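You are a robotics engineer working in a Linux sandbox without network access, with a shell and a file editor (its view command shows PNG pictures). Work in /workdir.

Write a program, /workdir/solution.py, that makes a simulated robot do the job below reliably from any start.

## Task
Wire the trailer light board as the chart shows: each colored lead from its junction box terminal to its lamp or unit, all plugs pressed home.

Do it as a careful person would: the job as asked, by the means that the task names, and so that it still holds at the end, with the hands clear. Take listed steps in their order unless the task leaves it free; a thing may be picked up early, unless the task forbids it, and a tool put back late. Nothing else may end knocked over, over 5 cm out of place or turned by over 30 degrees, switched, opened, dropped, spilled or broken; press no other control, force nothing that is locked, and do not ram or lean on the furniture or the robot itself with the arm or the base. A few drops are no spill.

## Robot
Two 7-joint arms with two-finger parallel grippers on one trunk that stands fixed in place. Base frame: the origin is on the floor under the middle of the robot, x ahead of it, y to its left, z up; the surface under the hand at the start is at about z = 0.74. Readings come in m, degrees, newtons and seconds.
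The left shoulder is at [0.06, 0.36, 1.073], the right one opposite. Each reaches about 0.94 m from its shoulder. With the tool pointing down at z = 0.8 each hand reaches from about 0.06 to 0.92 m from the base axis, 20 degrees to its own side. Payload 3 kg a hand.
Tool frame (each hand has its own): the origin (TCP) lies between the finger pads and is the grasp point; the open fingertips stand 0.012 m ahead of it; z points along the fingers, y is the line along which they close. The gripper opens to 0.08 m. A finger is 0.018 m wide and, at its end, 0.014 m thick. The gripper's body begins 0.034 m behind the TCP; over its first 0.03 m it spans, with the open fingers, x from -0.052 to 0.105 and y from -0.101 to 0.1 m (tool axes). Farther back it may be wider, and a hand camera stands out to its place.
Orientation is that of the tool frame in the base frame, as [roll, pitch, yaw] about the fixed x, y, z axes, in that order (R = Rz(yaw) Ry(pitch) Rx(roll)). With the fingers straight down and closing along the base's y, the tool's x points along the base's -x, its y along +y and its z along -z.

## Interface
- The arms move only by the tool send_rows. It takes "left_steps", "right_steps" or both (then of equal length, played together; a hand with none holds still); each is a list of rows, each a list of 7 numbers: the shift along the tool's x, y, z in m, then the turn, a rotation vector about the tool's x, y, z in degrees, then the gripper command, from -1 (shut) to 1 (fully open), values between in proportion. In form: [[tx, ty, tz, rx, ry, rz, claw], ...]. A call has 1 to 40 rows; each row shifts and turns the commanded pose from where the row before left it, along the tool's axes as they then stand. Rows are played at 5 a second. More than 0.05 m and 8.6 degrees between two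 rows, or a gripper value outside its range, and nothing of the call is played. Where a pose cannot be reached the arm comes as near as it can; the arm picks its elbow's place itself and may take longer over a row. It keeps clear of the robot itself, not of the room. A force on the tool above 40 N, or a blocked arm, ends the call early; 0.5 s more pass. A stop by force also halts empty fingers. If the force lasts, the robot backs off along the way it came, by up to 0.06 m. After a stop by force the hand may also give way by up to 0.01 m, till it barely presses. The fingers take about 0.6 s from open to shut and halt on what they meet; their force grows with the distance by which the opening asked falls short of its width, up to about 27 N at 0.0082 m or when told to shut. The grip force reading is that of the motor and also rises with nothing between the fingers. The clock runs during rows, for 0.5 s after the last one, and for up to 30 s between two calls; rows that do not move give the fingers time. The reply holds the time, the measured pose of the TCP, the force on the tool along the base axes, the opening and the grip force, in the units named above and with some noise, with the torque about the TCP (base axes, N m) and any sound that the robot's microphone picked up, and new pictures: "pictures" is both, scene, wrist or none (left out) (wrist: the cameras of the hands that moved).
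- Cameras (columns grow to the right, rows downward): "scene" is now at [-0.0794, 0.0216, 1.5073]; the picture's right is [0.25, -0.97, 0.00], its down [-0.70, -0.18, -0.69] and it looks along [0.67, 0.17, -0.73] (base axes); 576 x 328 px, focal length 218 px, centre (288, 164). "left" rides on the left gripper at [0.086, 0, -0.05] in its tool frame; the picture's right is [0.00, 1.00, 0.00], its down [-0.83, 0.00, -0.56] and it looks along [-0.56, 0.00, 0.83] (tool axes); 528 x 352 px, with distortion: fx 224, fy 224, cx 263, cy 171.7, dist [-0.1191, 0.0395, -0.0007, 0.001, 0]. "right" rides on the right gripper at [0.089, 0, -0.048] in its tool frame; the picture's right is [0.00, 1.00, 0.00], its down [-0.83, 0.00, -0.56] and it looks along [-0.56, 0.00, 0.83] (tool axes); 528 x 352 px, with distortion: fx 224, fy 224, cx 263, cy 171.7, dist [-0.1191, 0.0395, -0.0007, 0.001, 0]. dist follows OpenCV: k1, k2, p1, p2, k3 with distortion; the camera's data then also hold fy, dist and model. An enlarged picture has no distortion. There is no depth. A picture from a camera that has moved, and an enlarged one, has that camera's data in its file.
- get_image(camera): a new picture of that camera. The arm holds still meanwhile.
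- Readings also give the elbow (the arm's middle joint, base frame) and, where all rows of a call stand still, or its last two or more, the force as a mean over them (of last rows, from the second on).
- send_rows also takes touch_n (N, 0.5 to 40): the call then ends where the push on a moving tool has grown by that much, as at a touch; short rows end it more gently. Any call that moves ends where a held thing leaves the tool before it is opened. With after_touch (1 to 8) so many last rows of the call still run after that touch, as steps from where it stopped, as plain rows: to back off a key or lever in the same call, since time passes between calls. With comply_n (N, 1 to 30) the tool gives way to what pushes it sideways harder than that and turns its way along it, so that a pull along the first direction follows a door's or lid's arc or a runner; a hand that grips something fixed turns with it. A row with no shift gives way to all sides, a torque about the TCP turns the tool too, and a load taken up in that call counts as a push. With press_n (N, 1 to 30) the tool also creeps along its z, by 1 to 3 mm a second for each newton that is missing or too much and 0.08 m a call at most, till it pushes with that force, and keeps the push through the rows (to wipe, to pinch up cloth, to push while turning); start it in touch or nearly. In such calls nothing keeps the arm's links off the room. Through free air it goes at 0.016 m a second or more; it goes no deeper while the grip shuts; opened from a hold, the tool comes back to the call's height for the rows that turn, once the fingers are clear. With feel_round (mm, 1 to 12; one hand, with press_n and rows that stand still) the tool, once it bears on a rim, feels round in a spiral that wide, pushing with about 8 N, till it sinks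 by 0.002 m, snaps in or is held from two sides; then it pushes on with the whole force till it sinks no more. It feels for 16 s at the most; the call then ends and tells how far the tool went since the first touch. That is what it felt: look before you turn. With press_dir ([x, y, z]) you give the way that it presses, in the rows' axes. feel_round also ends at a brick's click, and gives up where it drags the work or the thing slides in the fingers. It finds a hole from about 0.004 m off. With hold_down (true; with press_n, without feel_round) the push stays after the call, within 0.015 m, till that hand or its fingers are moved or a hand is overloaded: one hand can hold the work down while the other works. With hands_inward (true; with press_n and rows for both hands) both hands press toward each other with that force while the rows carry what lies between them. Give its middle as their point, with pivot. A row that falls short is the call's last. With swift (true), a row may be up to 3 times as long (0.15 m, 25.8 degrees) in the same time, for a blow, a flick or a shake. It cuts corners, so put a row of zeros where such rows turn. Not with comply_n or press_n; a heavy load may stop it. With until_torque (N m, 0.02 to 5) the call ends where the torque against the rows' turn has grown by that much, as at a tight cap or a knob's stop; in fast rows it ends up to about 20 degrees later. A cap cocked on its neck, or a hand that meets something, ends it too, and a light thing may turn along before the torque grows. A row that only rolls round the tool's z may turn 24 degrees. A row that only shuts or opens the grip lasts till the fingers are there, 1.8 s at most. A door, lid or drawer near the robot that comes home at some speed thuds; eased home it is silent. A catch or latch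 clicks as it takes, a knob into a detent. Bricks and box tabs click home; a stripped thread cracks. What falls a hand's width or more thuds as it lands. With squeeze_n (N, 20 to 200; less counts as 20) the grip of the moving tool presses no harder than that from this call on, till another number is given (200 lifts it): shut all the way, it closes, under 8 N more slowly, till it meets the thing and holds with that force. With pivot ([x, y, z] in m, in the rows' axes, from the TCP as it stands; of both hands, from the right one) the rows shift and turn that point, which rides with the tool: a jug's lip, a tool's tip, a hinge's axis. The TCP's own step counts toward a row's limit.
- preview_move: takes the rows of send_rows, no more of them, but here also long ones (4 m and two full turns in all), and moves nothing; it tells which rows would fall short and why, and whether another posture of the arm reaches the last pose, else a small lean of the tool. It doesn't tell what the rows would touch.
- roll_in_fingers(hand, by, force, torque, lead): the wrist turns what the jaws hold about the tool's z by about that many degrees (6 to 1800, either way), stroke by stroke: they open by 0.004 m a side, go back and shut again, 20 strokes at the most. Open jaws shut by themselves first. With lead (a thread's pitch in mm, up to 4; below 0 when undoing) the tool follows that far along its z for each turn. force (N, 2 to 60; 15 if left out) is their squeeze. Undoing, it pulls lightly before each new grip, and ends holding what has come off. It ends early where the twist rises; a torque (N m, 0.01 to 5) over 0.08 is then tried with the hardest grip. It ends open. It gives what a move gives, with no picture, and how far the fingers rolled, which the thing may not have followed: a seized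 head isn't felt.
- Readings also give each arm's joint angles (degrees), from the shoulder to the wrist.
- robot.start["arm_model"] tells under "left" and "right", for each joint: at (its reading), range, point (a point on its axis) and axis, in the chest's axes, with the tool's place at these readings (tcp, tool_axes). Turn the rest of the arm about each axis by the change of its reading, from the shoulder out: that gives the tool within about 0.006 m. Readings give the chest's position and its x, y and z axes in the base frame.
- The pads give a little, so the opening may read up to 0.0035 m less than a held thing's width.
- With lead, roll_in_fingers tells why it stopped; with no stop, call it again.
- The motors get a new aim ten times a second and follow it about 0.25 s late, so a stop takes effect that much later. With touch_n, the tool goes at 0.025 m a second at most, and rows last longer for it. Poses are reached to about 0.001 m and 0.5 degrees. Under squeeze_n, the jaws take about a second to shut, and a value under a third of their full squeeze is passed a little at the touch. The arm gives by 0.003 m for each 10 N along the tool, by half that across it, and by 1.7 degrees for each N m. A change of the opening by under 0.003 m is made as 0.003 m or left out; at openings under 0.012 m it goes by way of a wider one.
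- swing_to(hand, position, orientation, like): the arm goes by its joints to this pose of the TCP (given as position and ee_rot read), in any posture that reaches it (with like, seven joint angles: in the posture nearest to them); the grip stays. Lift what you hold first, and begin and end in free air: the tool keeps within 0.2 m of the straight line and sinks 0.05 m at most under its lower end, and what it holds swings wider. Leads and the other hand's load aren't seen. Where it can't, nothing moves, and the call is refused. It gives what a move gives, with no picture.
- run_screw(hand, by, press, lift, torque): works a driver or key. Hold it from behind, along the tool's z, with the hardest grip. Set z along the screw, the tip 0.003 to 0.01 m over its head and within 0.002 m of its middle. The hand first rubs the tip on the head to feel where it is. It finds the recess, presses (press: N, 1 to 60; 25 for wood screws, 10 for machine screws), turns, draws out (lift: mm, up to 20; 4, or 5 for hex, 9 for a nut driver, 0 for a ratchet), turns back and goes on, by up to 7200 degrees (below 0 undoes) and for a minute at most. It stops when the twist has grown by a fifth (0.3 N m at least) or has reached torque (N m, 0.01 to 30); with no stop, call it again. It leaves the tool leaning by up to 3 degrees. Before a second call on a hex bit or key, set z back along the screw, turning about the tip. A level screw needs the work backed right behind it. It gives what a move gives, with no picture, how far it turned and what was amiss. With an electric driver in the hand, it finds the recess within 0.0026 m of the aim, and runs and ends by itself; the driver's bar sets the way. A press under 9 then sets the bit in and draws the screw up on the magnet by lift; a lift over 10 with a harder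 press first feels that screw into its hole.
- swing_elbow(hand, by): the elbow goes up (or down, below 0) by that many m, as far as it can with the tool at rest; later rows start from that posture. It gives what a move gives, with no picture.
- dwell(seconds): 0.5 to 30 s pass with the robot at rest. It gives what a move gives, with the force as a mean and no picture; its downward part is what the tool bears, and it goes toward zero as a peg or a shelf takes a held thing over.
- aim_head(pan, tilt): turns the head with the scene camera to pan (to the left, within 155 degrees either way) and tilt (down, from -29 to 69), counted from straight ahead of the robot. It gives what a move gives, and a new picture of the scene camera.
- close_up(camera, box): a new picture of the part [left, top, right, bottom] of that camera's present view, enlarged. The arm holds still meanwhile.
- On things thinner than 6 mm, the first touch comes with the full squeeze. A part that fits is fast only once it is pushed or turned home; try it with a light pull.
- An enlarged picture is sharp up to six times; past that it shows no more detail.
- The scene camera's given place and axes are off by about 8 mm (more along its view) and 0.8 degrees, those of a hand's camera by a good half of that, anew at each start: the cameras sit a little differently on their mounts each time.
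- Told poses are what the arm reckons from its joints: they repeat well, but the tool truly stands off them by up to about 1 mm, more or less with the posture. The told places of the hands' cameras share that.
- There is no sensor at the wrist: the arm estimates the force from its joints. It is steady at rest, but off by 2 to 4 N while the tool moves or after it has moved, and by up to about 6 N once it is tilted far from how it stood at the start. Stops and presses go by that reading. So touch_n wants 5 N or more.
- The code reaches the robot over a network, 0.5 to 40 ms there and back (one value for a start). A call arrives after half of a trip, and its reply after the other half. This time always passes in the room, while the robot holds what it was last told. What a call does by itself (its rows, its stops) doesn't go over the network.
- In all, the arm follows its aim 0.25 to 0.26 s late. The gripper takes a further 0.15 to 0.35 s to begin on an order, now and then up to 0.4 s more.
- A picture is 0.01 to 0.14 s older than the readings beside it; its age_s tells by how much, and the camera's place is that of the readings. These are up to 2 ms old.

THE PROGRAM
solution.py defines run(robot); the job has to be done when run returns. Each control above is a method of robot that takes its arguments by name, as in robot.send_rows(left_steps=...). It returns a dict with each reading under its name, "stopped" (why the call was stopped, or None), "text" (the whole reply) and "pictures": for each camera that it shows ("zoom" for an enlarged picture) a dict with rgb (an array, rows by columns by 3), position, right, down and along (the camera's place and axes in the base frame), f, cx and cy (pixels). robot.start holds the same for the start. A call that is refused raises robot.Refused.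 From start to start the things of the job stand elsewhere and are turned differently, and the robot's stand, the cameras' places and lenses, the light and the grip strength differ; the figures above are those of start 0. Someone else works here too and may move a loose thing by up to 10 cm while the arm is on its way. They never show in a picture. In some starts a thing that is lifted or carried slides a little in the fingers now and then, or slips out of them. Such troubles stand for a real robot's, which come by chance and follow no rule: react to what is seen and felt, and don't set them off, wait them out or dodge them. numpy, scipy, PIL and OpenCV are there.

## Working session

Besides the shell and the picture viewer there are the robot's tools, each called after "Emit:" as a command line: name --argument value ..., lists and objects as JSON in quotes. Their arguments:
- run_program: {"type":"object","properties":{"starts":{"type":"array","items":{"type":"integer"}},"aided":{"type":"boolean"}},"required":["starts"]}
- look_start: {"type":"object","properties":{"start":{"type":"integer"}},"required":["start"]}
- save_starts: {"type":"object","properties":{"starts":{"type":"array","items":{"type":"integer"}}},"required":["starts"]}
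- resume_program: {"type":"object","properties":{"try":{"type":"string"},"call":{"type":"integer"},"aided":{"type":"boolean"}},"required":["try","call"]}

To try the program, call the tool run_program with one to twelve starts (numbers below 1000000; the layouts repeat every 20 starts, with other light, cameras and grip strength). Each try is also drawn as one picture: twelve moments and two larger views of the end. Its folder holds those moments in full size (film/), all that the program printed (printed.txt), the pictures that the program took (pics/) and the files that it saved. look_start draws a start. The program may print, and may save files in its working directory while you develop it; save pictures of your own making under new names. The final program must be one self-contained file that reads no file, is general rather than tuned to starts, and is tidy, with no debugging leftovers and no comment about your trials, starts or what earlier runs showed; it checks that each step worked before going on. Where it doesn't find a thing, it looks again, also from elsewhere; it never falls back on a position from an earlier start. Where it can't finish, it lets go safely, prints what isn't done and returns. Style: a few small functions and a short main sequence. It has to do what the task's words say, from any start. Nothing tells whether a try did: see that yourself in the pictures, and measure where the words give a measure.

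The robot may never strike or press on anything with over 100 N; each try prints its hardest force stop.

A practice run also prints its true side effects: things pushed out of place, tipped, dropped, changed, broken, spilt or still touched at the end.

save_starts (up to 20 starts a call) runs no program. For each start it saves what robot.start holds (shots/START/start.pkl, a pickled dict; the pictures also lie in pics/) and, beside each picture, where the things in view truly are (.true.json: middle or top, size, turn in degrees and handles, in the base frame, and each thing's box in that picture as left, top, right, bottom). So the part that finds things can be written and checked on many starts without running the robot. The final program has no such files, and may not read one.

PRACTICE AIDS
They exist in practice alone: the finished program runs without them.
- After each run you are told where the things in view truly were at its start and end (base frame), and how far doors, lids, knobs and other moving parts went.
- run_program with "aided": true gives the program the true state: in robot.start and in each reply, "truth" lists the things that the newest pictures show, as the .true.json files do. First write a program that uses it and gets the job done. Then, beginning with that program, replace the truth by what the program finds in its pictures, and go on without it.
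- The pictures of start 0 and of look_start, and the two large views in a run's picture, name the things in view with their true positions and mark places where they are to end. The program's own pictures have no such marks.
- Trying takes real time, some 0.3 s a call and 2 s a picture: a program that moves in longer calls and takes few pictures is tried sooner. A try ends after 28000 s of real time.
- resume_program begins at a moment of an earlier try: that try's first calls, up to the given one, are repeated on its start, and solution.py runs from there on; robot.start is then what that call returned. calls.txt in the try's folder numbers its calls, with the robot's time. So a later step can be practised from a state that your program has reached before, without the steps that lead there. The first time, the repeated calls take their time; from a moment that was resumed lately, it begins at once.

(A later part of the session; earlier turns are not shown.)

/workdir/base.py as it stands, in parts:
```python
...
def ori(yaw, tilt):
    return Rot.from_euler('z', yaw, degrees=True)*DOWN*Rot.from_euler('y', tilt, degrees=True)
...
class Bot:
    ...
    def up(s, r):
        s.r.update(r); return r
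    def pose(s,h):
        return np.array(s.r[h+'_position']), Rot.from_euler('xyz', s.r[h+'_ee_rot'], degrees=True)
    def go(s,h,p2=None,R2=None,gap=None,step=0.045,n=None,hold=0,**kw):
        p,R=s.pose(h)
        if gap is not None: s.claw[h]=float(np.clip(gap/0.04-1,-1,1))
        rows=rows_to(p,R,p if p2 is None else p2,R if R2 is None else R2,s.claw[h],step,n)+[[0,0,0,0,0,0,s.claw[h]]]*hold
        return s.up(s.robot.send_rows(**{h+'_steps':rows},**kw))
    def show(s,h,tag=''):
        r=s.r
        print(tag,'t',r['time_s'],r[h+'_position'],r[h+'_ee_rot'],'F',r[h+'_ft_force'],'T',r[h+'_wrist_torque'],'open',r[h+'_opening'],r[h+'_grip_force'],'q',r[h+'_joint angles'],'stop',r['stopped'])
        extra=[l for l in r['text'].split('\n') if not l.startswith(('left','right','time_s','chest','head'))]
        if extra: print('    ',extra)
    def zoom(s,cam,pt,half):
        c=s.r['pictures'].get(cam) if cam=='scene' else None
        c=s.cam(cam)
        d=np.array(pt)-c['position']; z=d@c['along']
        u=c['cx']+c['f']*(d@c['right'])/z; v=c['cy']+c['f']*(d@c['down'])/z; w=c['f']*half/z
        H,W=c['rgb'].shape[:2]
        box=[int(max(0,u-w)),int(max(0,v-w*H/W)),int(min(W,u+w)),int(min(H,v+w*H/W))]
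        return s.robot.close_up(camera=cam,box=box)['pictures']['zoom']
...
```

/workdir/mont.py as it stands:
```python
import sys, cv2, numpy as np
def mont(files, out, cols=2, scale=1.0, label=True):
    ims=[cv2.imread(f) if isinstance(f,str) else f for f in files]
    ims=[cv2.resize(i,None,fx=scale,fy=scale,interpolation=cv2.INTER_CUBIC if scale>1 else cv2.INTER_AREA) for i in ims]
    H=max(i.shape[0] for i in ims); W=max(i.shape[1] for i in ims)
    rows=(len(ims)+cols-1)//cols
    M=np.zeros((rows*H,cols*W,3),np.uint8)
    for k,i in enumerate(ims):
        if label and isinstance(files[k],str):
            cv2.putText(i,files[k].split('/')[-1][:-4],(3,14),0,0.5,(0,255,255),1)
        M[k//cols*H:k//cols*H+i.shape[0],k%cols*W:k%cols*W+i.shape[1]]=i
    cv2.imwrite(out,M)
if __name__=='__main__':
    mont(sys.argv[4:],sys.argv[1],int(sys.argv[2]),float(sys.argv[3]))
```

View /workdir/view/a.png

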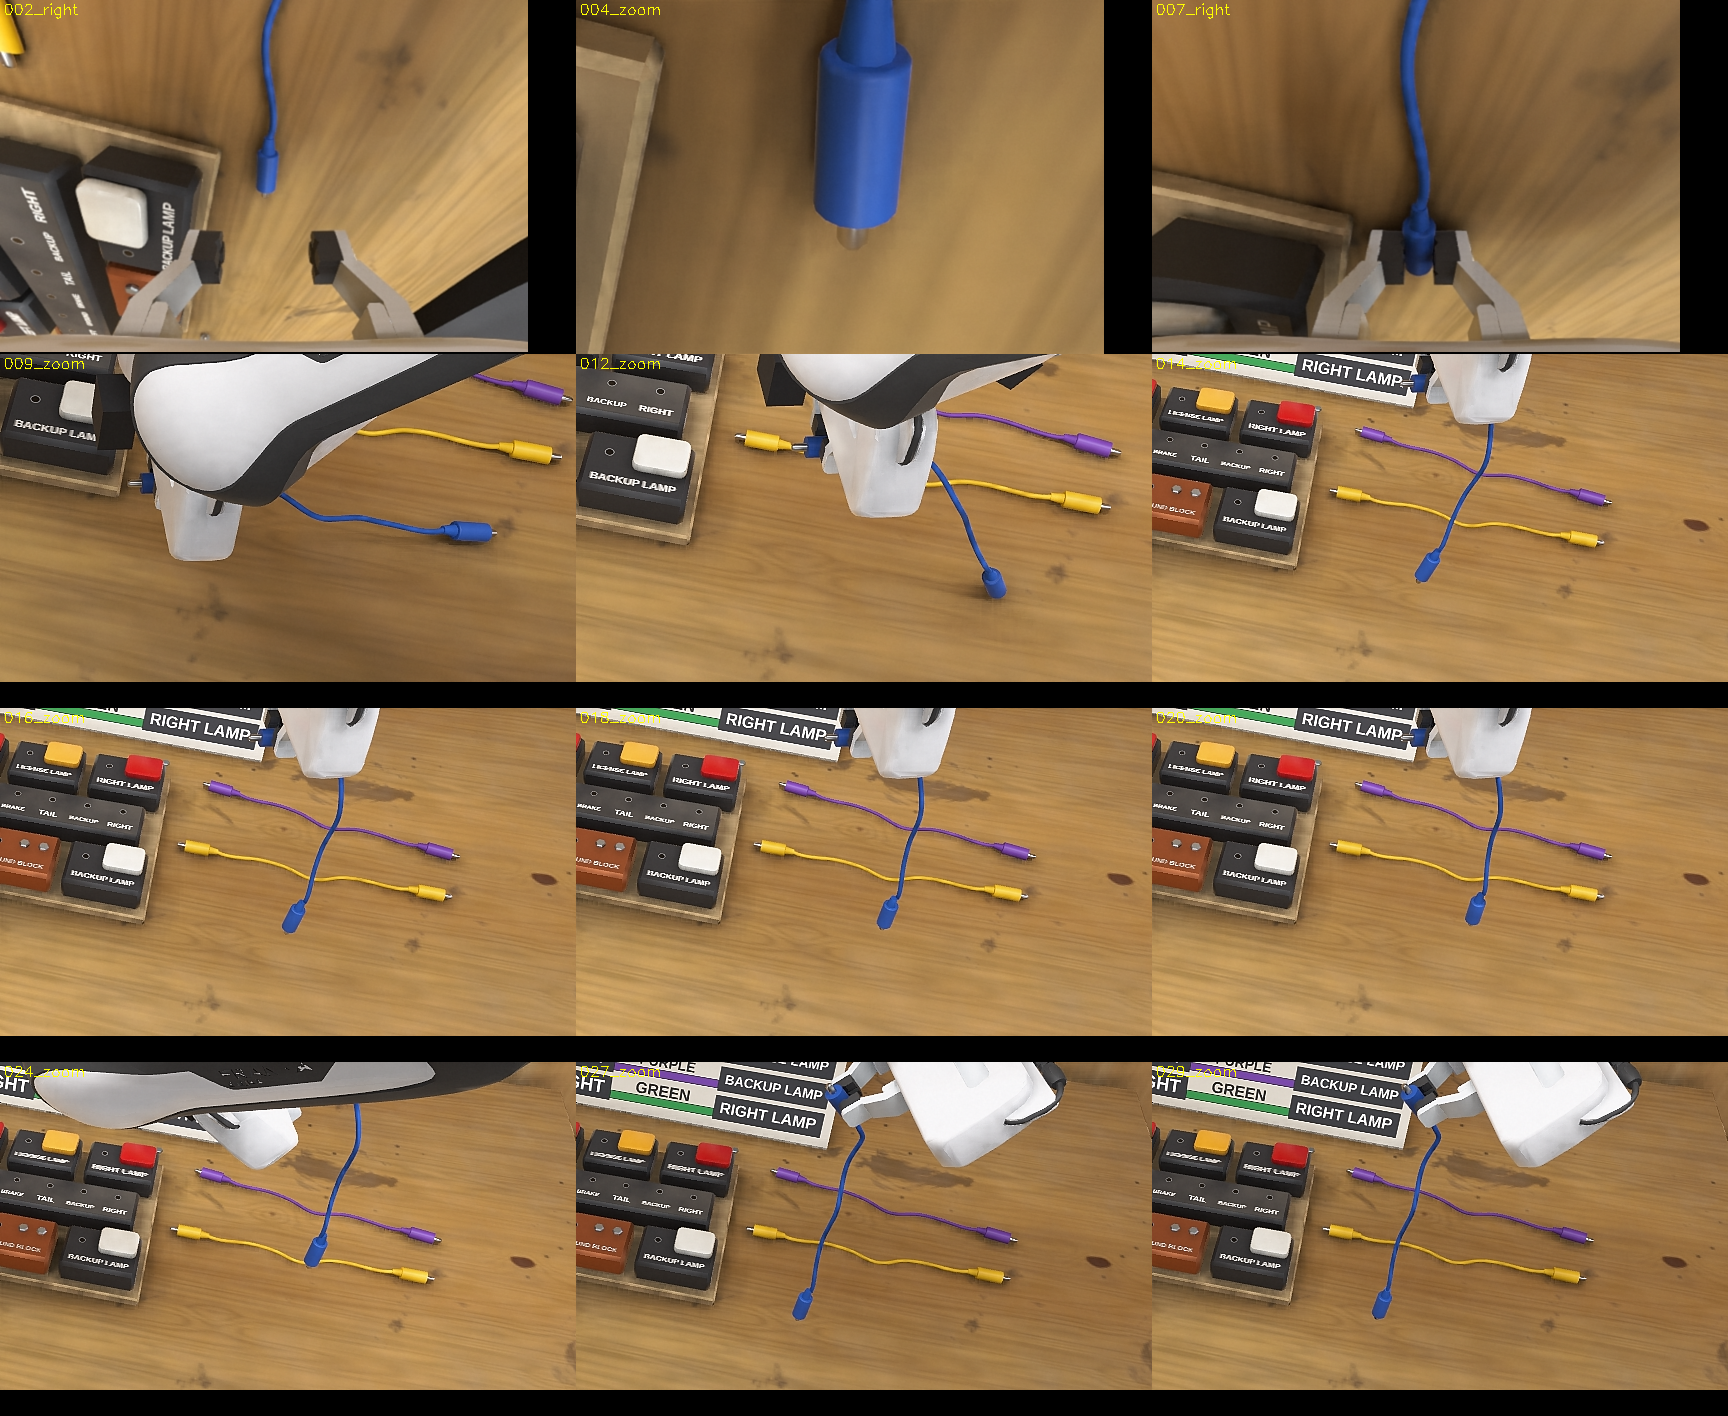

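```bash
cd /workdir; cat >> base.py <<'EOF'
def look_pose(target, yaw, tilt, dist):
    R=ori(yaw,tilt)
    along=R.apply([-0.5621,0,0.8271])
    return np.array(target)-along*dist-R.apply([0.087,0,-0.049]), R
EOF
cat > exp.py <<'EOF'
def run(robot):
    b=Bot(robot); out=[]
    C=np.array([0.645,0.17,0.78])
    for h,o,park in (('left','right',[0.45,-0.4,1.05]),('right','left',[0.45,0.55,1.05])):
        b.go(o,park,ori(0,0))
        for yaw,tilt,dist in [(0,15,0.26),(0,-15,0.25),(60,10,0.24),(-60,10,0.24),(90 if h=='left' else -90,30,0.25),(0,30,0.19)]:
            p,R=look_pose(C+[-0.02,0,0],yaw,tilt,dist)
            b.go(h,p,R,gap=0.08,hold=2); b.show(h)
            z=robot.close_up(camera=h,box=[113,50,413,250])['pictures']['zoom']
            out.append((h,b.pose(h),z))
    pickle.dump(out,open('survey.pkl','wb'))
EOF
cat base.py exp.py > solution.py
```

```text
(no output)
```

Emit:
run_program --starts '[0]'

```text
start 0: the program ran to its end; ended at 41 s after 26 calls; force stops 0; side effects: none; picture: runs/005_start0/film.png
truly, at the start (base frame, m): yellow lead middle [0.65, -0.148, 0.743]; yellow plug middle [0.653, -0.017, 0.747], turned 2.0 degrees; yellow plug middle [0.647, -0.278, 0.747], turned 175.0 degrees; white lead middle [0.493, 0.504, 0.743]; white plug middle [0.486, 0.635, 0.747], turned 4.0 degrees; white plug middle [0.499, 0.373, 0.747], turned -178.0 degrees; blue lead middle [0.525, -0.095, 0.743]; blue plug middle [0.496, 0.032, 0.747], turned 16.0 degrees; blue plug middle [0.555, -0.222, 0.747], turned -170.0 degrees; brown lead middle [0.734, 0.503, 0.743]; brown plug middle [0.732, 0.633, 0.747], turned 1.0 degrees; brown plug middle [0.734, 0.372, 0.747], turned 180.0 degrees; purple lead middle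 [0.739, -0.164, 0.743]; purple plug middle [0.762, -0.035, 0.747], turned -7.0 degrees; purple plug middle [0.717, -0.293, 0.747], turned 167.0 degrees; green lead middle [0.633, 0.559, 0.743]
truly, at the end (base frame, m): yellow lead middle [0.65, -0.148, 0.743]; yellow plug middle [0.653, -0.017, 0.747], turned 2.0 degrees; white lead middle [0.493, 0.504, 0.743]; white plug middle [0.486, 0.635, 0.747], turned 4.0 degrees; white plug middle [0.499, 0.373, 0.747], turned -178.0 degrees; blue lead middle [0.525, -0.095, 0.743]; blue plug middle [0.496, 0.032, 0.747], turned 16.0 degrees; blue plug middle [0.555, -0.222, 0.747], turned -170.0 degrees; brown lead middle [0.734, 0.503, 0.743]; brown plug middle [0.732, 0.633, 0.747], turned 1.0 degrees; brown plug middle [0.734, 0.372, 0.747], turned 180.0 degrees; purple lead middle [0.739, -0.164, 0.743]; purple plug middle [0.762, -0.035, 0.747], turned -7.0 degrees; green lead middle [0.633, 0.559, 0.743]; green plug middle [0.644, 0.689, 0.747], turned -4.0 degrees; green plug middle [0.621, 0.428, 0.747], turned 174.0 degrees
 t 4.5 [0.6103, 0.1701, 0.9556] [179.9, -14.9, -180.0] F [0.1, -1.2, -0.7] T [0.17, -0.07, 0.12] open 0.08 0.1 q [10.6, 21.0, 7.9, 105.6, 1.9, 67.8, 17.4] stop None
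 t 6.2 [0.5324, 0.1697, 0.9191] [-179.8, 14.9, -179.9] F [-0.6, 1.3, 0.6] T [-0.2, -0.11, 0.06] open 0.08 0.1 q [15.6, 3.9, 5.6, 144.1, -17.7, 18.8, 37.4] stop None
 t 8.9 [0.6151, 0.1514, 0.9351] [-180.0, -9.9, -120.1] F [1.3, -0.3, -0.9] T [0.16, 0.11, 0.04] open 0.08 0.0 q [14.0, 18.1, 4.6, 115.4, 11.0, 49.1, 71.0] stop None
 t 12.8 [0.6141, 0.1888, 0.9364] [-180.0, -10.0, 120.2] F [-0.4, -1.5, -1.3] T [0.06, -0.26, 0.22] open 0.08 0.0 q [5.0, 19.1, 14.7, 113.1, -13.4, 56.8, -32.4] stop None
 t 17.6 [0.6254, 0.2018, 0.9429] [179.7, -29.8, -90.2] F [1.0, -0.3, -0.1] T [0.02, 0.04, -0.16] open 0.08 0.1 q [4.8, 15.5, 4.9, 120.4, 40.2, 46.9, 70.5] stop None
 t 20.9 [0.6619, 0.1705, 0.8837] [-179.7, -30.0, -180.0] F [0.2, -0.1, -0.7] T [-0.03, -0.05, 0.04] open 0.08 0.1 q [8.2, 45.8, 9.5, 76.2, 1.7, 87.3, 16.2] stop None
 t 28.1 [0.6092, 0.1651, 0.9563] [180.0, -14.6, 179.9] F [1.1, -0.5, 0.7] T [0.23, 0.04, -0.02] open 0.08 0.1 q [37.5, 66.9, 12.2, 28.4, -1.2, 96.1, 43.4] stop None
 t 30.1 [0.5324, 0.1689, 0.9193] [179.9, 14.6, -179.8] F [0.1, 0.7, -0.9] T [0.12, 0.12, 0.07] open 0.08 0.1 q [47.8, 33.3, 2.4, 96.6, -18.6, 42.0, 62.5] stop None
 t 32.8 [0.6143, 0.152, 0.9354] [-179.9, -9.9, -120.0] F [0.6, 0.9, 0.6] T [0.06, 0.05, 0.1] open 0.08 0.1 q [36.3, 57.9, 15.1, 48.0, -15.4, 85.1, -11.8] stop None
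 t 37.0 [0.615, 0.1886, 0.9361] [179.7, -9.9, 119.7] F [1.6, -0.9, -0.2] T [0.35, 0.26, 0.08] open 0.08 0.2 q [40.5, 50.7, 3.6, 62.0, 7.5, 64.9, 99.9] stop None
 t 38.9 [0.6244, 0.1377, 0.9436] [-179.9, -29.7, 90.0] F [3.0, -1.7, -0.8] T [0.36, 0.2, 0.19] open 0.08 0.1 q [30.9, 36.6, 9.1, 91.1, 30.0, 37.9, 105.9] stop None
 t 41.0 [0.6447, 0.1552, 0.9088] [179.8, -29.8, 142.7] F [2.7, -2.5, 0.3] T [0.44, 0.09, -0.4] open 0.08 0.1 q [29.8, 71.8, 14.8, 30.0, 14.4, 87.9, 71.3] stop None
```

```bash
cd /workdir; d=$(ls -d runs/* | tail -1); ls $d; python3 mont.py view/a.png 3 1.1 $(ls $d/pics/*zoom.png)
```

```text
calls.txt
film
film.png
pics
printed.txt
solution.py
survey.pkl
```

View /workdir/view/a.png

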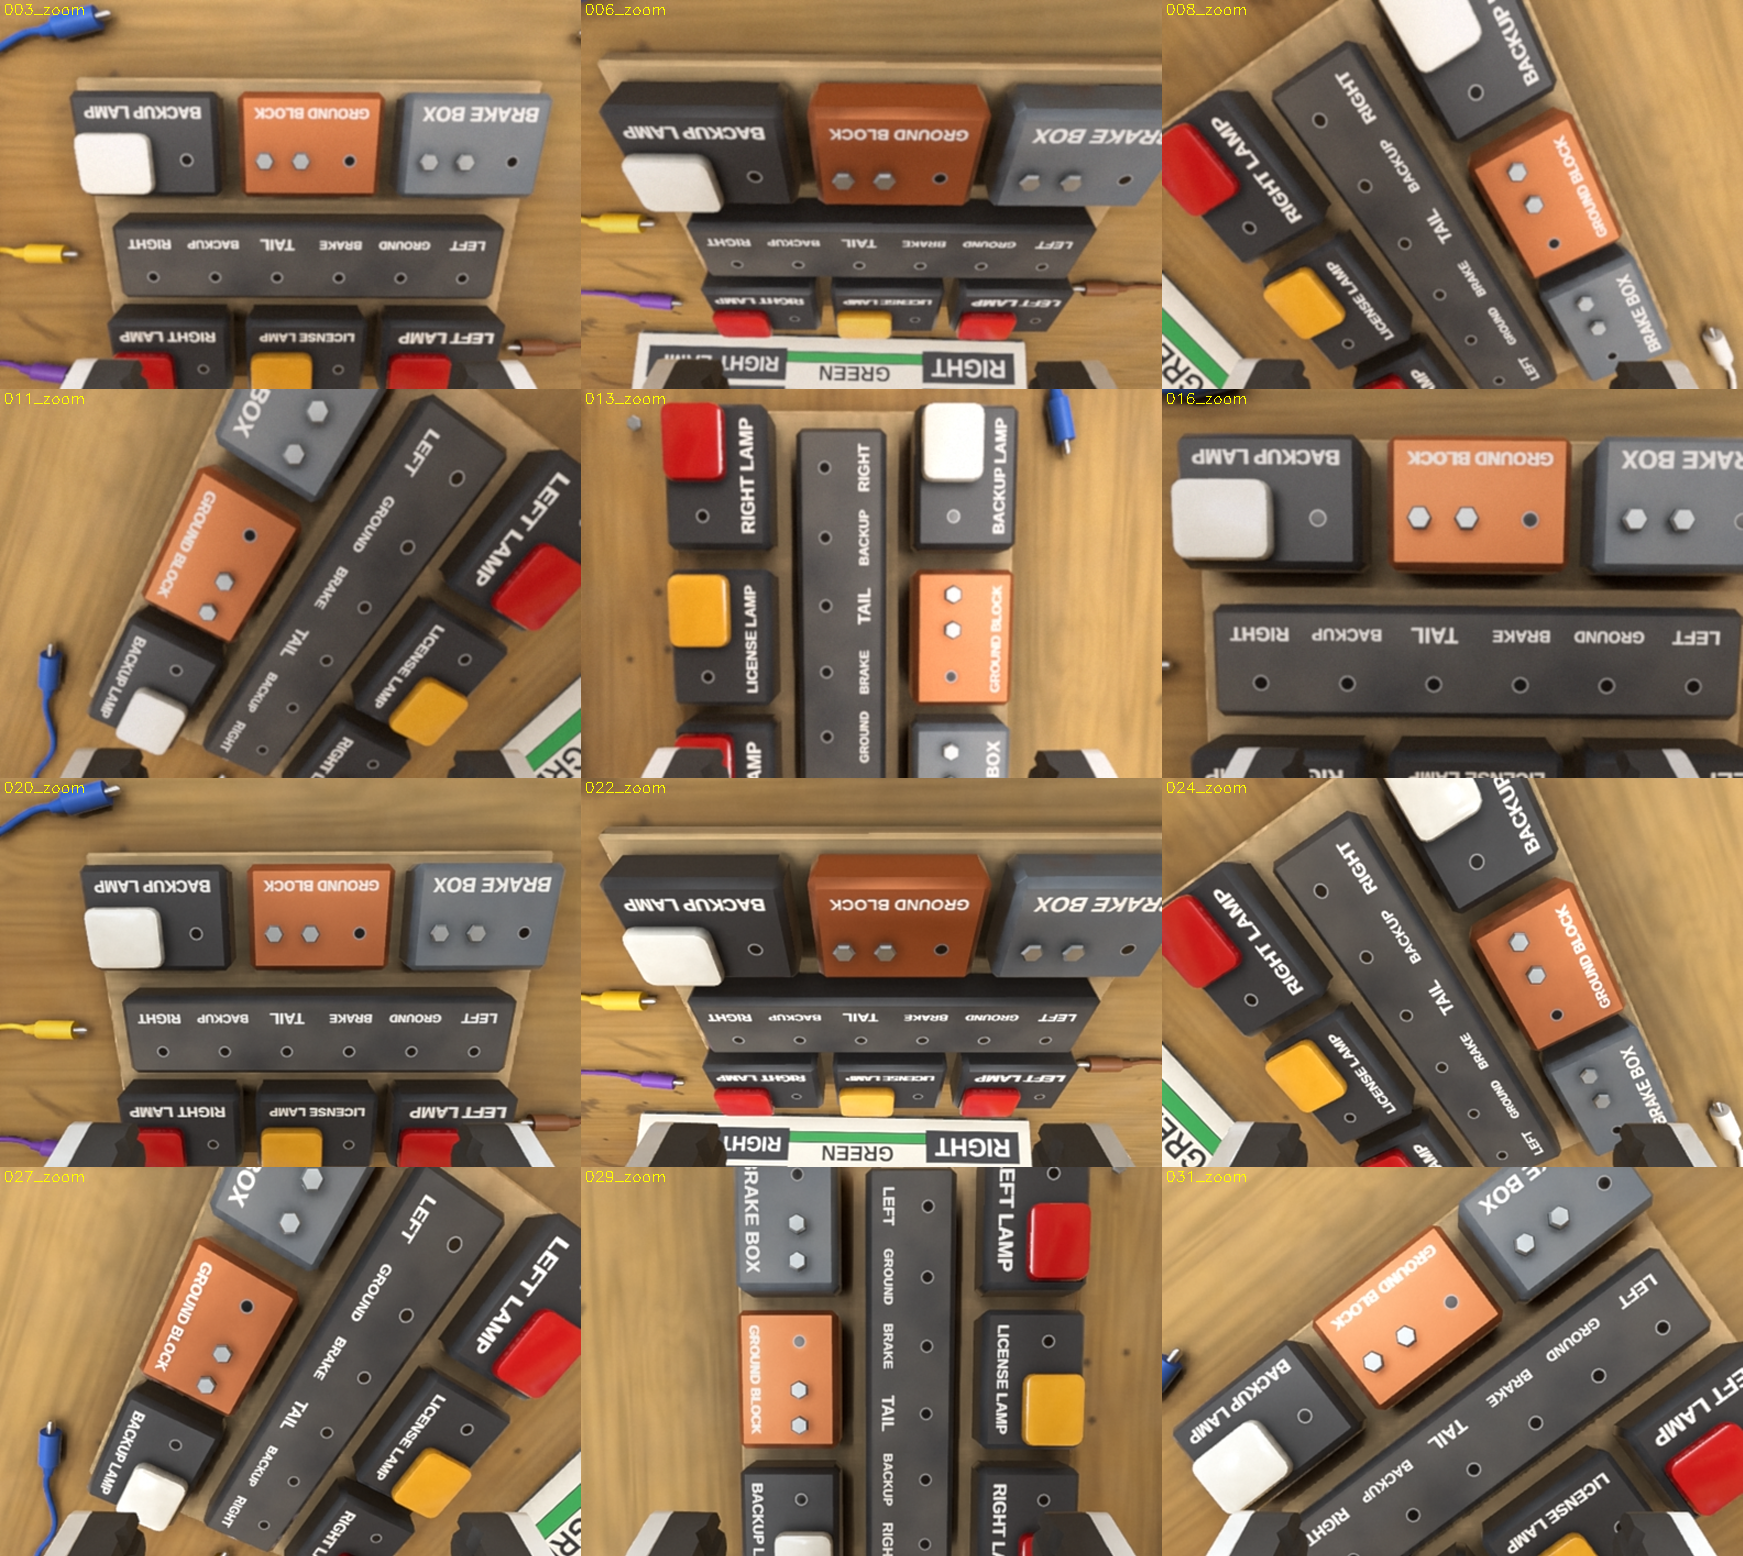

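```bash
cd /workdir; cat > geo1.py <<'EOF'
import pickle, numpy as np, cv2
from scipy.spatial.transform import Rotation as Rot
from scipy.optimize import least_squares
from scipy import ndimage as ndi
np.set_printoptions(precision=4, suppress=True, linewidth=150)
D=pickle.load(open('runs/005_start0/survey.pkl','rb'))
def proj(c,P):
    d=P-c['position']; z=d@c['along']
    return np.stack([c['cx']+c['f']*(d@c['right'])/z, c['cy']+c['f']*(d@c['down'])/z],-1)
res=0.0004
X,Y=np.meshgrid(np.arange(0.78,0.52,-res),np.arange(0.33,0.01,-res),indexing='ij')
yy,xx=np.mgrid[-16:17,-16:17]; rr=np.hypot(xx,yy)*res
K=np.exp(-((rr-0.0034)/0.0006)**2); K=(K-K[rr<0.006].mean())*(rr<0.006)
dets=[]; ims=[]
for h,(p,R),c in D:
    uv=proj(c,np.stack([X,Y,X*0+0.78],-1)).astype(np.float32)
    im=cv2.remap(c['rgb'],uv[...,0],uv[...,1],cv2.INTER_CUBIC)
    g=im.min(2).astype(np.float32)
    s=cv2.matchTemplate(cv2.copyMakeBorder(g,16,16,16,16,cv2.BORDER_REFLECT),K.astype(np.float32),cv2.TM_CCOEFF_NORMED)
    pk=np.argwhere((s==ndi.maximum_filter(s,15))&(s>0.42))
    L=[]
    for i,j in pk:
        if not(0<i<s.shape[0]-1 and 0<j<s.shape[1]-1): continue
        di=0.5*(s[i-1,j]-s[i+1,j])/(s[i-1,j]-2*s[i,j]+s[i+1,j]); dj=0.5*(s[i,j-1]-s[i,j+1])/(s[i,j-1]-2*s[i,j]+s[i,j+1])
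        P=np.array([X[i,j]-di*res,Y[i,j]-dj*res,0.78]); L.append((P,proj(c,P),s[i,j]))
        cv2.circle(im,(int(j),int(i)),14,(0,255,0),1); cv2.putText(im,'%.2f'%s[i,j],(int(j)+10,int(i)-10),0,0.6,(0,255,0),2)
    dets.append(L); ims.append(im[:,:,::-1].copy())
from mont import mont
mont(ims[:6],'view/a.png',3,0.7)
pickle.dump(dets,open('view/dets.pkl','wb'))
for P,uv,s in dets[0]: print(P,s)
EOF
python3 geo1.py
```

```text
[0.7269 0.204  0.78  ] 0.71557236
[0.7265 0.1056 0.78  ] 0.70196337
[0.6538 0.2844 0.78  ] 0.62160426
[0.6536 0.243  0.78  ] 0.7008411
[0.6534 0.2015 0.78  ] 0.6855263
[0.6532 0.1602 0.78  ] 0.69256747
[0.6529 0.1188 0.78  ] 0.63540536
[0.6527 0.0773 0.78  ] 0.6053123
[0.5756 0.205  0.78  ] 0.6952483
[0.5751 0.1063 0.78  ] 0.7240657
[0.5483 0.2672 0.78  ] 0.42054042
[0.5484 0.2586 0.78  ] 0.6118329
```

View /workdir/view/a.png

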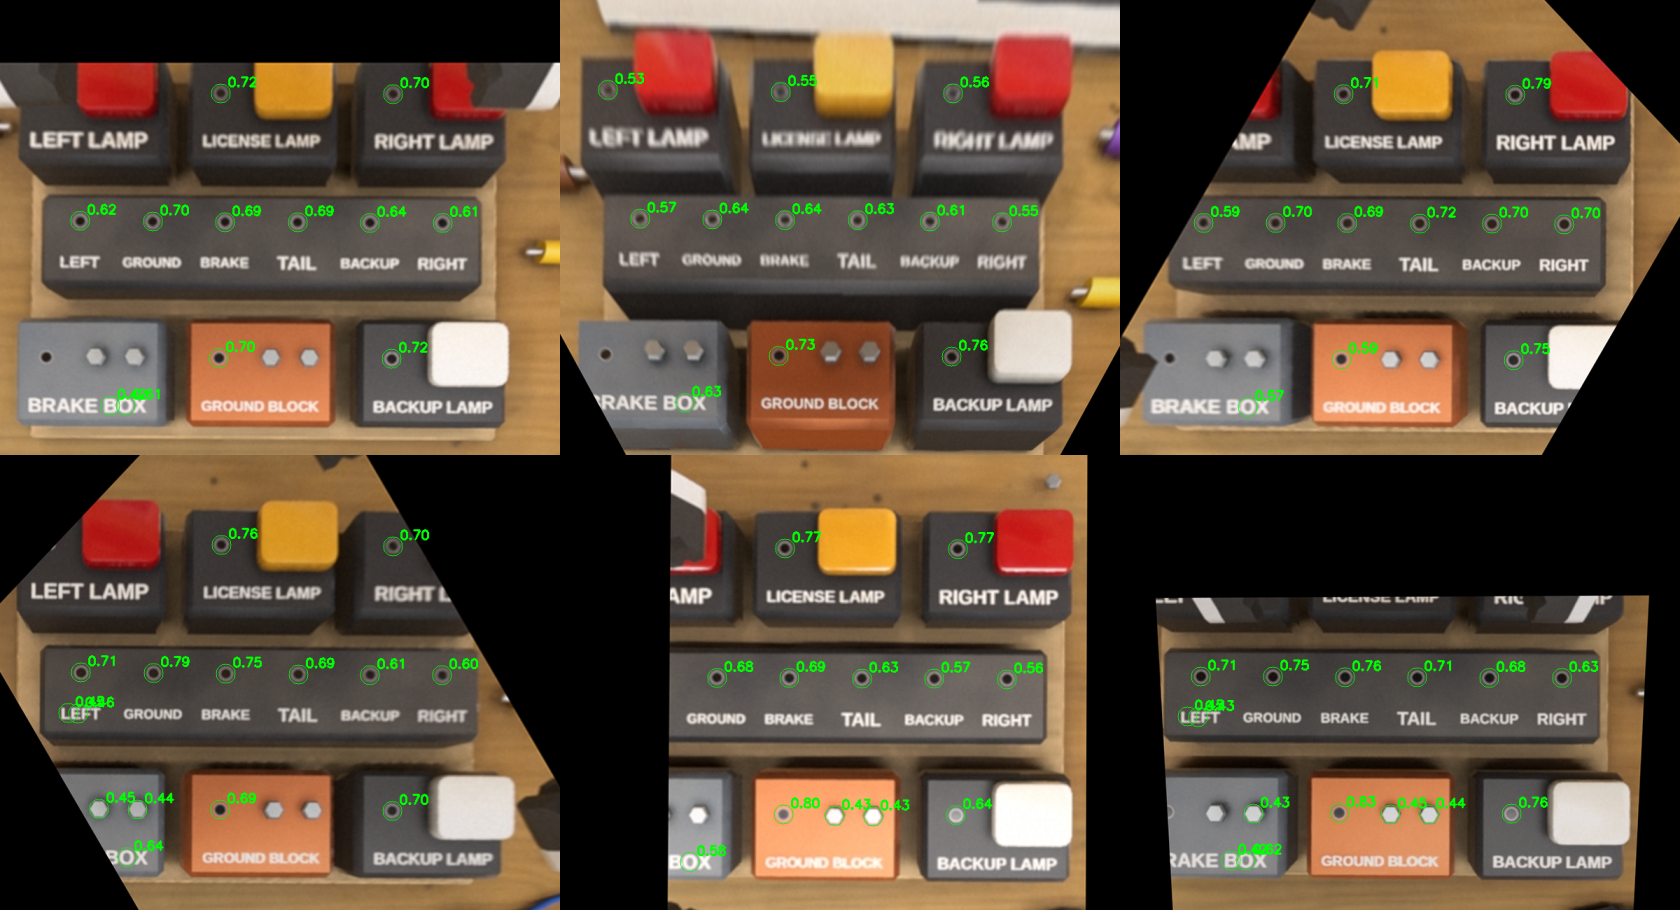

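```bash
cd /workdir; cat > geo2.py <<'EOF'
import pickle, numpy as np, cv2
from scipy.spatial.transform import Rotation as Rot
from scipy.optimize import least_squares
np.set_printoptions(precision=4, suppress=True, linewidth=150)
D=pickle.load(open('runs/005_start0/survey.pkl','rb')); dets=pickle.load(open('view/dets.pkl','rb'))
S0=np.array([[0.653,0.284-0.0414*i,0.78] for i in range(6)]+[[0.727,0.302-0.0984*i,0.78] for i in range(3)]+[[0.575,0.303-0.0984*i,0.78] for i in range(3)])
for hand in ('left','right'):
    obs=[]
    for k,(h,_,c) in enumerate(D):
        if h!=hand: continue
        for P,uv,s in dets[k]:
            d=np.linalg.norm(S0-P,axis=1)
            if d.min()<0.009 and s>0.5: obs.append((k,d.argmin(),uv))
    def f(x):
        S=x[6:].reshape(-1,3); r=[]
        for k,i,uv in obs:
            c=D[k][2]; A=np.array([c['right'],c['down'],c['along']])
            q=Rot.from_rotvec(x[3:6]).apply(A@(S[i]-c['position'])-x[:3])
            r+=[c['cx']+c['f']*q[0]/q[2]-uv[0],c['cy']+c['f']*q[1]/q[2]-uv[1]]
        return np.r_[r,(S-S0).ravel()*10,x[:3]*30]
    o=least_squares(f,np.r_[np.zeros(6),S0.ravel()],x_scale=0.001)
    print(hand,len(obs),'rms',np.sqrt(np.mean(o.fun[:2*len(obs)]**2)),'cam',o.x[:3],np.degrees(o.x[3:6]))
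    S=o.x[6:].reshape(-1,3); C=S[:6].mean(0); e=(S[5]-S[0]); a=np.arctan2(e[0],-e[1]); print(C,np.degrees(a))
    print(np.c_[Rot.from_euler('z',-a).apply(S-C),np.bincount([i for _,i,_ in obs],minlength=12)])
    res=o.fun[:2*len(obs)].reshape(-1,2)
    for k in sorted(set(k for k,_,_ in obs)): print(k,res[[kk==k for kk,_,_ in obs]].mean(0), D[k][2]['f'])
EOF
python3 geo2.py
```

```text
left 58 rms 0.08545546402727378 cam [-0.002  -0.     -0.0051] [ 0.2832 -0.1275  0.3046]
[0.6544 0.1797 0.7819] 0.009775759171339608
[[-0.      0.1049  0.      5.    ]
 [ 0.      0.063   0.      6.    ]
 [ 0.      0.021   0.      6.    ]
 [ 0.     -0.021   0.      6.    ]
 [ 0.     -0.063  -0.0001  6.    ]
 [-0.     -0.1049 -0.      6.    ]
 [ 0.0736  0.1235  0.0008  1.    ]
 [ 0.0751  0.024  -0.0001  5.    ]
 [ 0.075  -0.076  -0.      5.    ]
 [-0.0794  0.1233 -0.0019  0.    ]
 [-0.0789  0.024   0.      6.    ]
 [-0.0789 -0.0759 -0.0001  6.    ]]
0 [-0.0817  0.0811] 365.6
1 [-0.0362 -0.0654] 365.6
2 [0.0605 0.1314] 365.6
3 [ 0.0212 -0.0685] 365.6
4 [ 0.0541 -0.0892] 365.6
5 [-0.0114  0.0143] 365.6
right 54 rms 0.17568625740814592 cam [-0.0003  0.0087 -0.0009] [-0.3588  0.5121  0.1462]
[0.6545 0.1804 0.7817] 0.13138848990570748
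[[-0.      0.1044 -0.0002  6.    ]
 [-0.      0.0627 -0.0001  6.    ]
 [ 0.      0.0209 -0.0001  6.    ]
 [ 0.     -0.0209  0.      6.    ]
 [ 0.     -0.0627  0.      6.    ]
 [-0.     -0.1044  0.0003  4.    ]
 [ 0.0733  0.1227  0.0003  1.    ]
 [ 0.0745  0.0239  0.0001  3.    ]
 [ 0.0746 -0.0755  0.0001  4.    ]
 [-0.0792  0.1228 -0.0017  0.    ]
 [-0.0786  0.0239 -0.0001  6.    ]
 [-0.0786 -0.0756  0.0001  6.    ]]
6 [-0.065  -0.1408] 365.6
7 [0.0382 0.1208] 365.6
8 [-0.1304  0.0151] 365.6
9 [ 0.0307 -0.1083] 365.6
10 [-0.0728  0.3138] 365.6
11 [ 0.263  -0.1898] 365.6
```

```bash
cd /workdir; cat >> base.py <<'EOF'
def creep(b,h,d,n,tag='',**kw):
    for i in range(n):
        p,R=b.pose(h)
        row=[float(v) for v in R.inv().apply(d)]+[0,0,0,b.claw[h]]
        r=b.up(b.robot.send_rows(**{h+'_steps':[row]+[[0,0,0,0,0,0,b.claw[h]]]*2},**kw))
        ex=[l for l in r['text'].split('\n') if not l.startswith(('left','right','time_s','chest','head','stops so'))]
        print(tag,i,r[h+'_position'],r[h+'_ee_rot'],'F',r[h+'_ft_force'],r[h+'_opening'],ex)
        if np.linalg.norm(r[h+'_ft_force'])>30 or r['stopped']: break
def plugs(r,col):
    return [(t['centre'],t.get('yaw'),t.get('tilt')) for t in r.get('truth',[]) if t['name']==col+' plug']
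EOF
cat > exp.py <<'EOF'
def run(robot):
    b=Bot(robot); h='left'
    b.go('right',[0.5,-0.2,1.0])
    c=np.array([0.499,0.373,0.747])
    p,R=look_pose(c,0,34,0.15); b.go(h,p,R,gap=0.08,hold=2)
    z=b.zoom(h,c,0.04); pickle.dump(z,open('plugtop.pkl','wb'))
    R=ori(92,45)
    b.go(h,c+[0,0.001,0.06],R,gap=0.035)
    b.go(h,[c[0],c[1]+0.001,0.7563],R,step=0.02,hold=1); b.show(h,'down')
    b.go(h,gap=0,hold=3); b.show(h,'grip')
    b.go(h,[0.47,0.36,0.85],R,step=0.03); b.show(h,'lift')
    b.go(h,[0.5,0.33,0.86],ori(0,-45),step=0.03,pictures='wrist'); b.show(h,'turn'); print(plugs(b.r,'white'))
    robot.close_up(camera=h,box=[200,170,326,290])
    p,R=look_pose([0.51,0.33,0.84],-90,-40,0.2); p2=p.copy(); p2[2]+=0.0
    b.go('right',p2,R,gap=0.08,pictures='wrist'); b.show('right')
    b.zoom('right',[0.51,0.33,0.85],0.05)
    S=np.array([0.5754,0.3037,0.782])
    b.go(h,S+[-0.0093,0,0.04],ori(0,-45),step=0.02,hold=2,pictures='wrist'); b.show(h,'above'); print(plugs(b.r,'white'))
    robot.close_up(camera=h,box=[200,150,326,270])
    creep(b,h,[0,0,-0.002],16,'ins')
    robot.close_up(camera=h,box=[200,150,326,270])
    b.go(h,gap=0.03,hold=2)
    p,R=b.pose(h)
    b.go(h,p+[-0.04,0,0.06],pictures='both'); print(plugs(b.r,'white'))
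    b.zoom('scene',S,0.15)
EOF
cat base.py exp.py > solution.py
```

```text
(no output)
```

Emit:
run_program --starts '[0]' --aided true

```text
start 0: the program crashed; ended at 19 s after 13 calls; force stops 0; side effects: tl white lead b is still touched; picture: runs/006_start0/film.png
truly, at the start (base frame, m): yellow lead middle [0.65, -0.148, 0.743]; yellow plug middle [0.653, -0.017, 0.747], turned 2.0 degrees; yellow plug middle [0.647, -0.278, 0.747], turned 175.0 degrees; white lead middle [0.493, 0.504, 0.743]; white plug middle [0.486, 0.635, 0.747], turned 4.0 degrees; white plug middle [0.499, 0.373, 0.747], turned -178.0 degrees; blue lead middle [0.525, -0.095, 0.743]; blue plug middle [0.496, 0.032, 0.747], turned 16.0 degrees; blue plug middle [0.555, -0.222, 0.747], turned -170.0 degrees; brown lead middle [0.734, 0.503, 0.743]; brown plug middle [0.732, 0.633, 0.747], turned 1.0 degrees; brown plug middle [0.734, 0.372, 0.747], turned 180.0 degrees; purple lead middle [0.739, -0.164, 0.743]; purple plug middle [0.762, -0.035, 0.747], turned -7.0 degrees; purple plug middle [0.717, -0.293, 0.747], turned 167.0 degrees; green lead middle [0.633, 0.559, 0.743]
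truly, at the end (base frame, m): yellow lead middle [0.65, -0.148, 0.743]; yellow plug middle [0.653, -0.017, 0.747], turned 2.0 degrees; yellow plug middle [0.647, -0.278, 0.747], turned 175.0 degrees; white lead middle [0.537, 0.391, 0.864]; white plug middle [0.543, 0.459, 0.762], turned -40.0 degrees; white plug middle [0.509, 0.33, 0.861], turned 172.0 degrees; blue lead middle [0.525, -0.095, 0.743]; blue plug middle [0.496, 0.032, 0.747], turned 16.0 degrees; blue plug middle [0.555, -0.222, 0.747], turned -170.0 degrees; brown lead middle [0.734, 0.503, 0.743]; brown plug middle [0.732, 0.633, 0.747], turned 1.0 degrees; brown plug middle [0.734, 0.372, 0.747], turned 180.0 degrees; purple lead middle [0.739, -0.164, 0.743]; purple plug middle [0.762, -0.035, 0.747], turned -7.0 degrees; purple plug middle [0.717, -0.293, 0.747], turned 167.0 degrees; green lead middle [0.633, 0.559, 0.743]
down t 8.6 [0.4987, 0.3739, 0.756] [179.9, -45.1, -88.2] F [2.6, 0.8, 0.7] T [0.23, 0.13, -0.35] open 0.0352 0.0 q [-14.3, 30.0, 0.2, 133.6, 63.5, 50.5, 21.1] stop None
grip t 10.3 [0.4987, 0.3738, 0.7561] [180.0, -45.1, -88.2] F [2.6, 0.7, 0.9] T [0.24, 0.15, -0.38] open 0.013 27.1 q [-14.3, 30.0, 0.2, 133.6, 63.5, 50.5, 21.1] stop None
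lift t 11.7 [0.4702, 0.3605, 0.8493] [179.8, -45.1, -88.0] F [0.9, 1.2, 0.1] T [0.22, 0.23, -0.41] open 0.013 26.5 q [-13.2, 11.3, -0.9, 144.5, 58.4, 54.5, 29.5] stop None
turn t 15.7 [0.4997, 0.3297, 0.8608] [179.6, 44.9, -180.0] F [-1.5, -0.1, 1.6] T [-0.01, -0.02, 0.02] open 0.013 26.4 q [87.0, 25.8, -71.9, 149.0, 163.6, 20.9, -135.8] stop None
[([0.542, 0.459, 0.762], -40.0, 25), ([0.509, 0.33, 0.86], 172.0, 1)]
 t 18.7 [0.5045, 0.1633, 0.9484] [-171.3, 23.6, 130.8] F [-1.3, 1.2, 0.7] T [0.07, -0.05, -0.04] open 0.08 0.1 q [47.0, 41.5, 11.7, 75.1, -27.8, 81.3, 116.4] stop None
Traceback (most recent call last):
  File "solution.py", line 75, in run
    b.zoom('right',[0.51,0.33,0.85],0.05)
    ~~~~~~^^^^^^^^^^^^^^^^^^^^^^^^^^^^^^^
  File "solution.py", line 42, in zoom
    return s.robot.close_up(camera=cam,box=box)['pictures']['zoom']
           ~~~~~~~~~~~~~~~~^^^^^^^^^^^^^^^^^^^^
Refused: 871 is not a number from 0 to 528
```

```bash
cd /workdir; d=$(ls -d runs/* | tail -1); head -c 2500 $d/printed.txt; python3 mont.py view/a.png 3 1.0 $(ls $d/pics/*zoom.png)
```

```text
down t 8.6 [0.4987, 0.3739, 0.756] [179.9, -45.1, -88.2] F [2.6, 0.8, 0.7] T [0.23, 0.13, -0.35] open 0.0352 0.0 q [-14.3, 30.0, 0.2, 133.6, 63.5, 50.5, 21.1] stop None
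grip t 10.3 [0.4987, 0.3738, 0.7561] [180.0, -45.1, -88.2] F [2.6, 0.7, 0.9] T [0.24, 0.15, -0.38] open 0.013 27.1 q [-14.3, 30.0, 0.2, 133.6, 63.5, 50.5, 21.1] stop None
lift t 11.7 [0.4702, 0.3605, 0.8493] [179.8, -45.1, -88.0] F [0.9, 1.2, 0.1] T [0.22, 0.23, -0.41] open 0.013 26.5 q [-13.2, 11.3, -0.9, 144.5, 58.4, 54.5, 29.5] stop None
turn t 15.7 [0.4997, 0.3297, 0.8608] [179.6, 44.9, -180.0] F [-1.5, -0.1, 1.6] T [-0.01, -0.02, 0.02] open 0.013 26.4 q [87.0, 25.8, -71.9, 149.0, 163.6, 20.9, -135.8] stop None
[([0.542, 0.459, 0.762], -40.0, 25), ([0.509, 0.33, 0.86], 172.0, 1)]
 t 18.7 [0.5045, 0.1633, 0.9484] [-171.3, 23.6, 130.8] F [-1.3, 1.2, 0.7] T [0.07, -0.05, -0.04] open 0.08 0.1 q [47.0, 41.5, 11.7, 75.1, -27.8, 81.3, 116.4] stop None
Traceback (most recent call last):
  File "solution.py", line 75, in run
    b.zoom('right',[0.51,0.33,0.85],0.05)
    ~~~~~~^^^^^^^^^^^^^^^^^^^^^^^^^^^^^^^
  File "solution.py", line 42, in zoom
    return s.robot.close_up(camera=cam,box=box)['pictures']['zoom']
           ~~~~~~~~~~~~~~~~^^^^^^^^^^^^^^^^^^^^
Refused: 871 is not a number from 0 to 528
```

View /workdir/view/a.png

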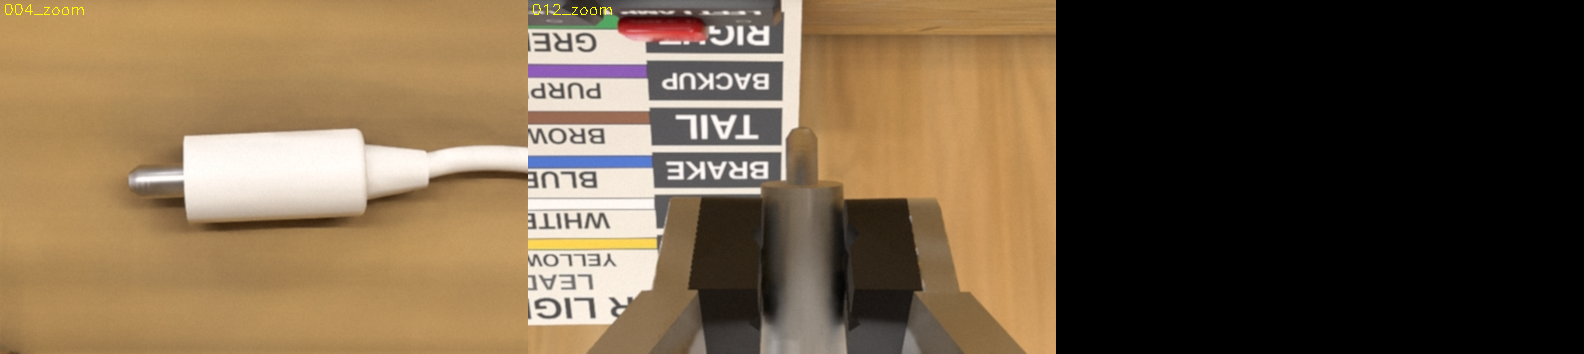

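```bash
cd /workdir; python3 - <<'EOF'
s=open('base.py').read()
s=s.replace("extra=[l for l in r['text'].split('\\n') if not l.startswith(('left','right','time_s','chest','head'))]","extra=extras(r)")
s=s.replace("ex=[l for l in r['text'].split('\\n') if not l.startswith(('left','right','time_s','chest','head','stops so'))]","ex=extras(r)")
s+='''
def extras(r):
    return [l for l in r['text'].split('\\n') if not l.startswith(('left_','right_','time_s','chest','head','stops so','left joints allow','right joints allow','picture','truth'))]
'''
open('base.py','w').write(s)
s=open('exp.py').read()
a=s.index("    p,R=look_pose([0.51"); e=s.index("    S=np.array")
open('exp.py','w').write(s[:a]+s[e:])
EOF
cat base.py exp.py > solution.py
```

```text
(no output)
```

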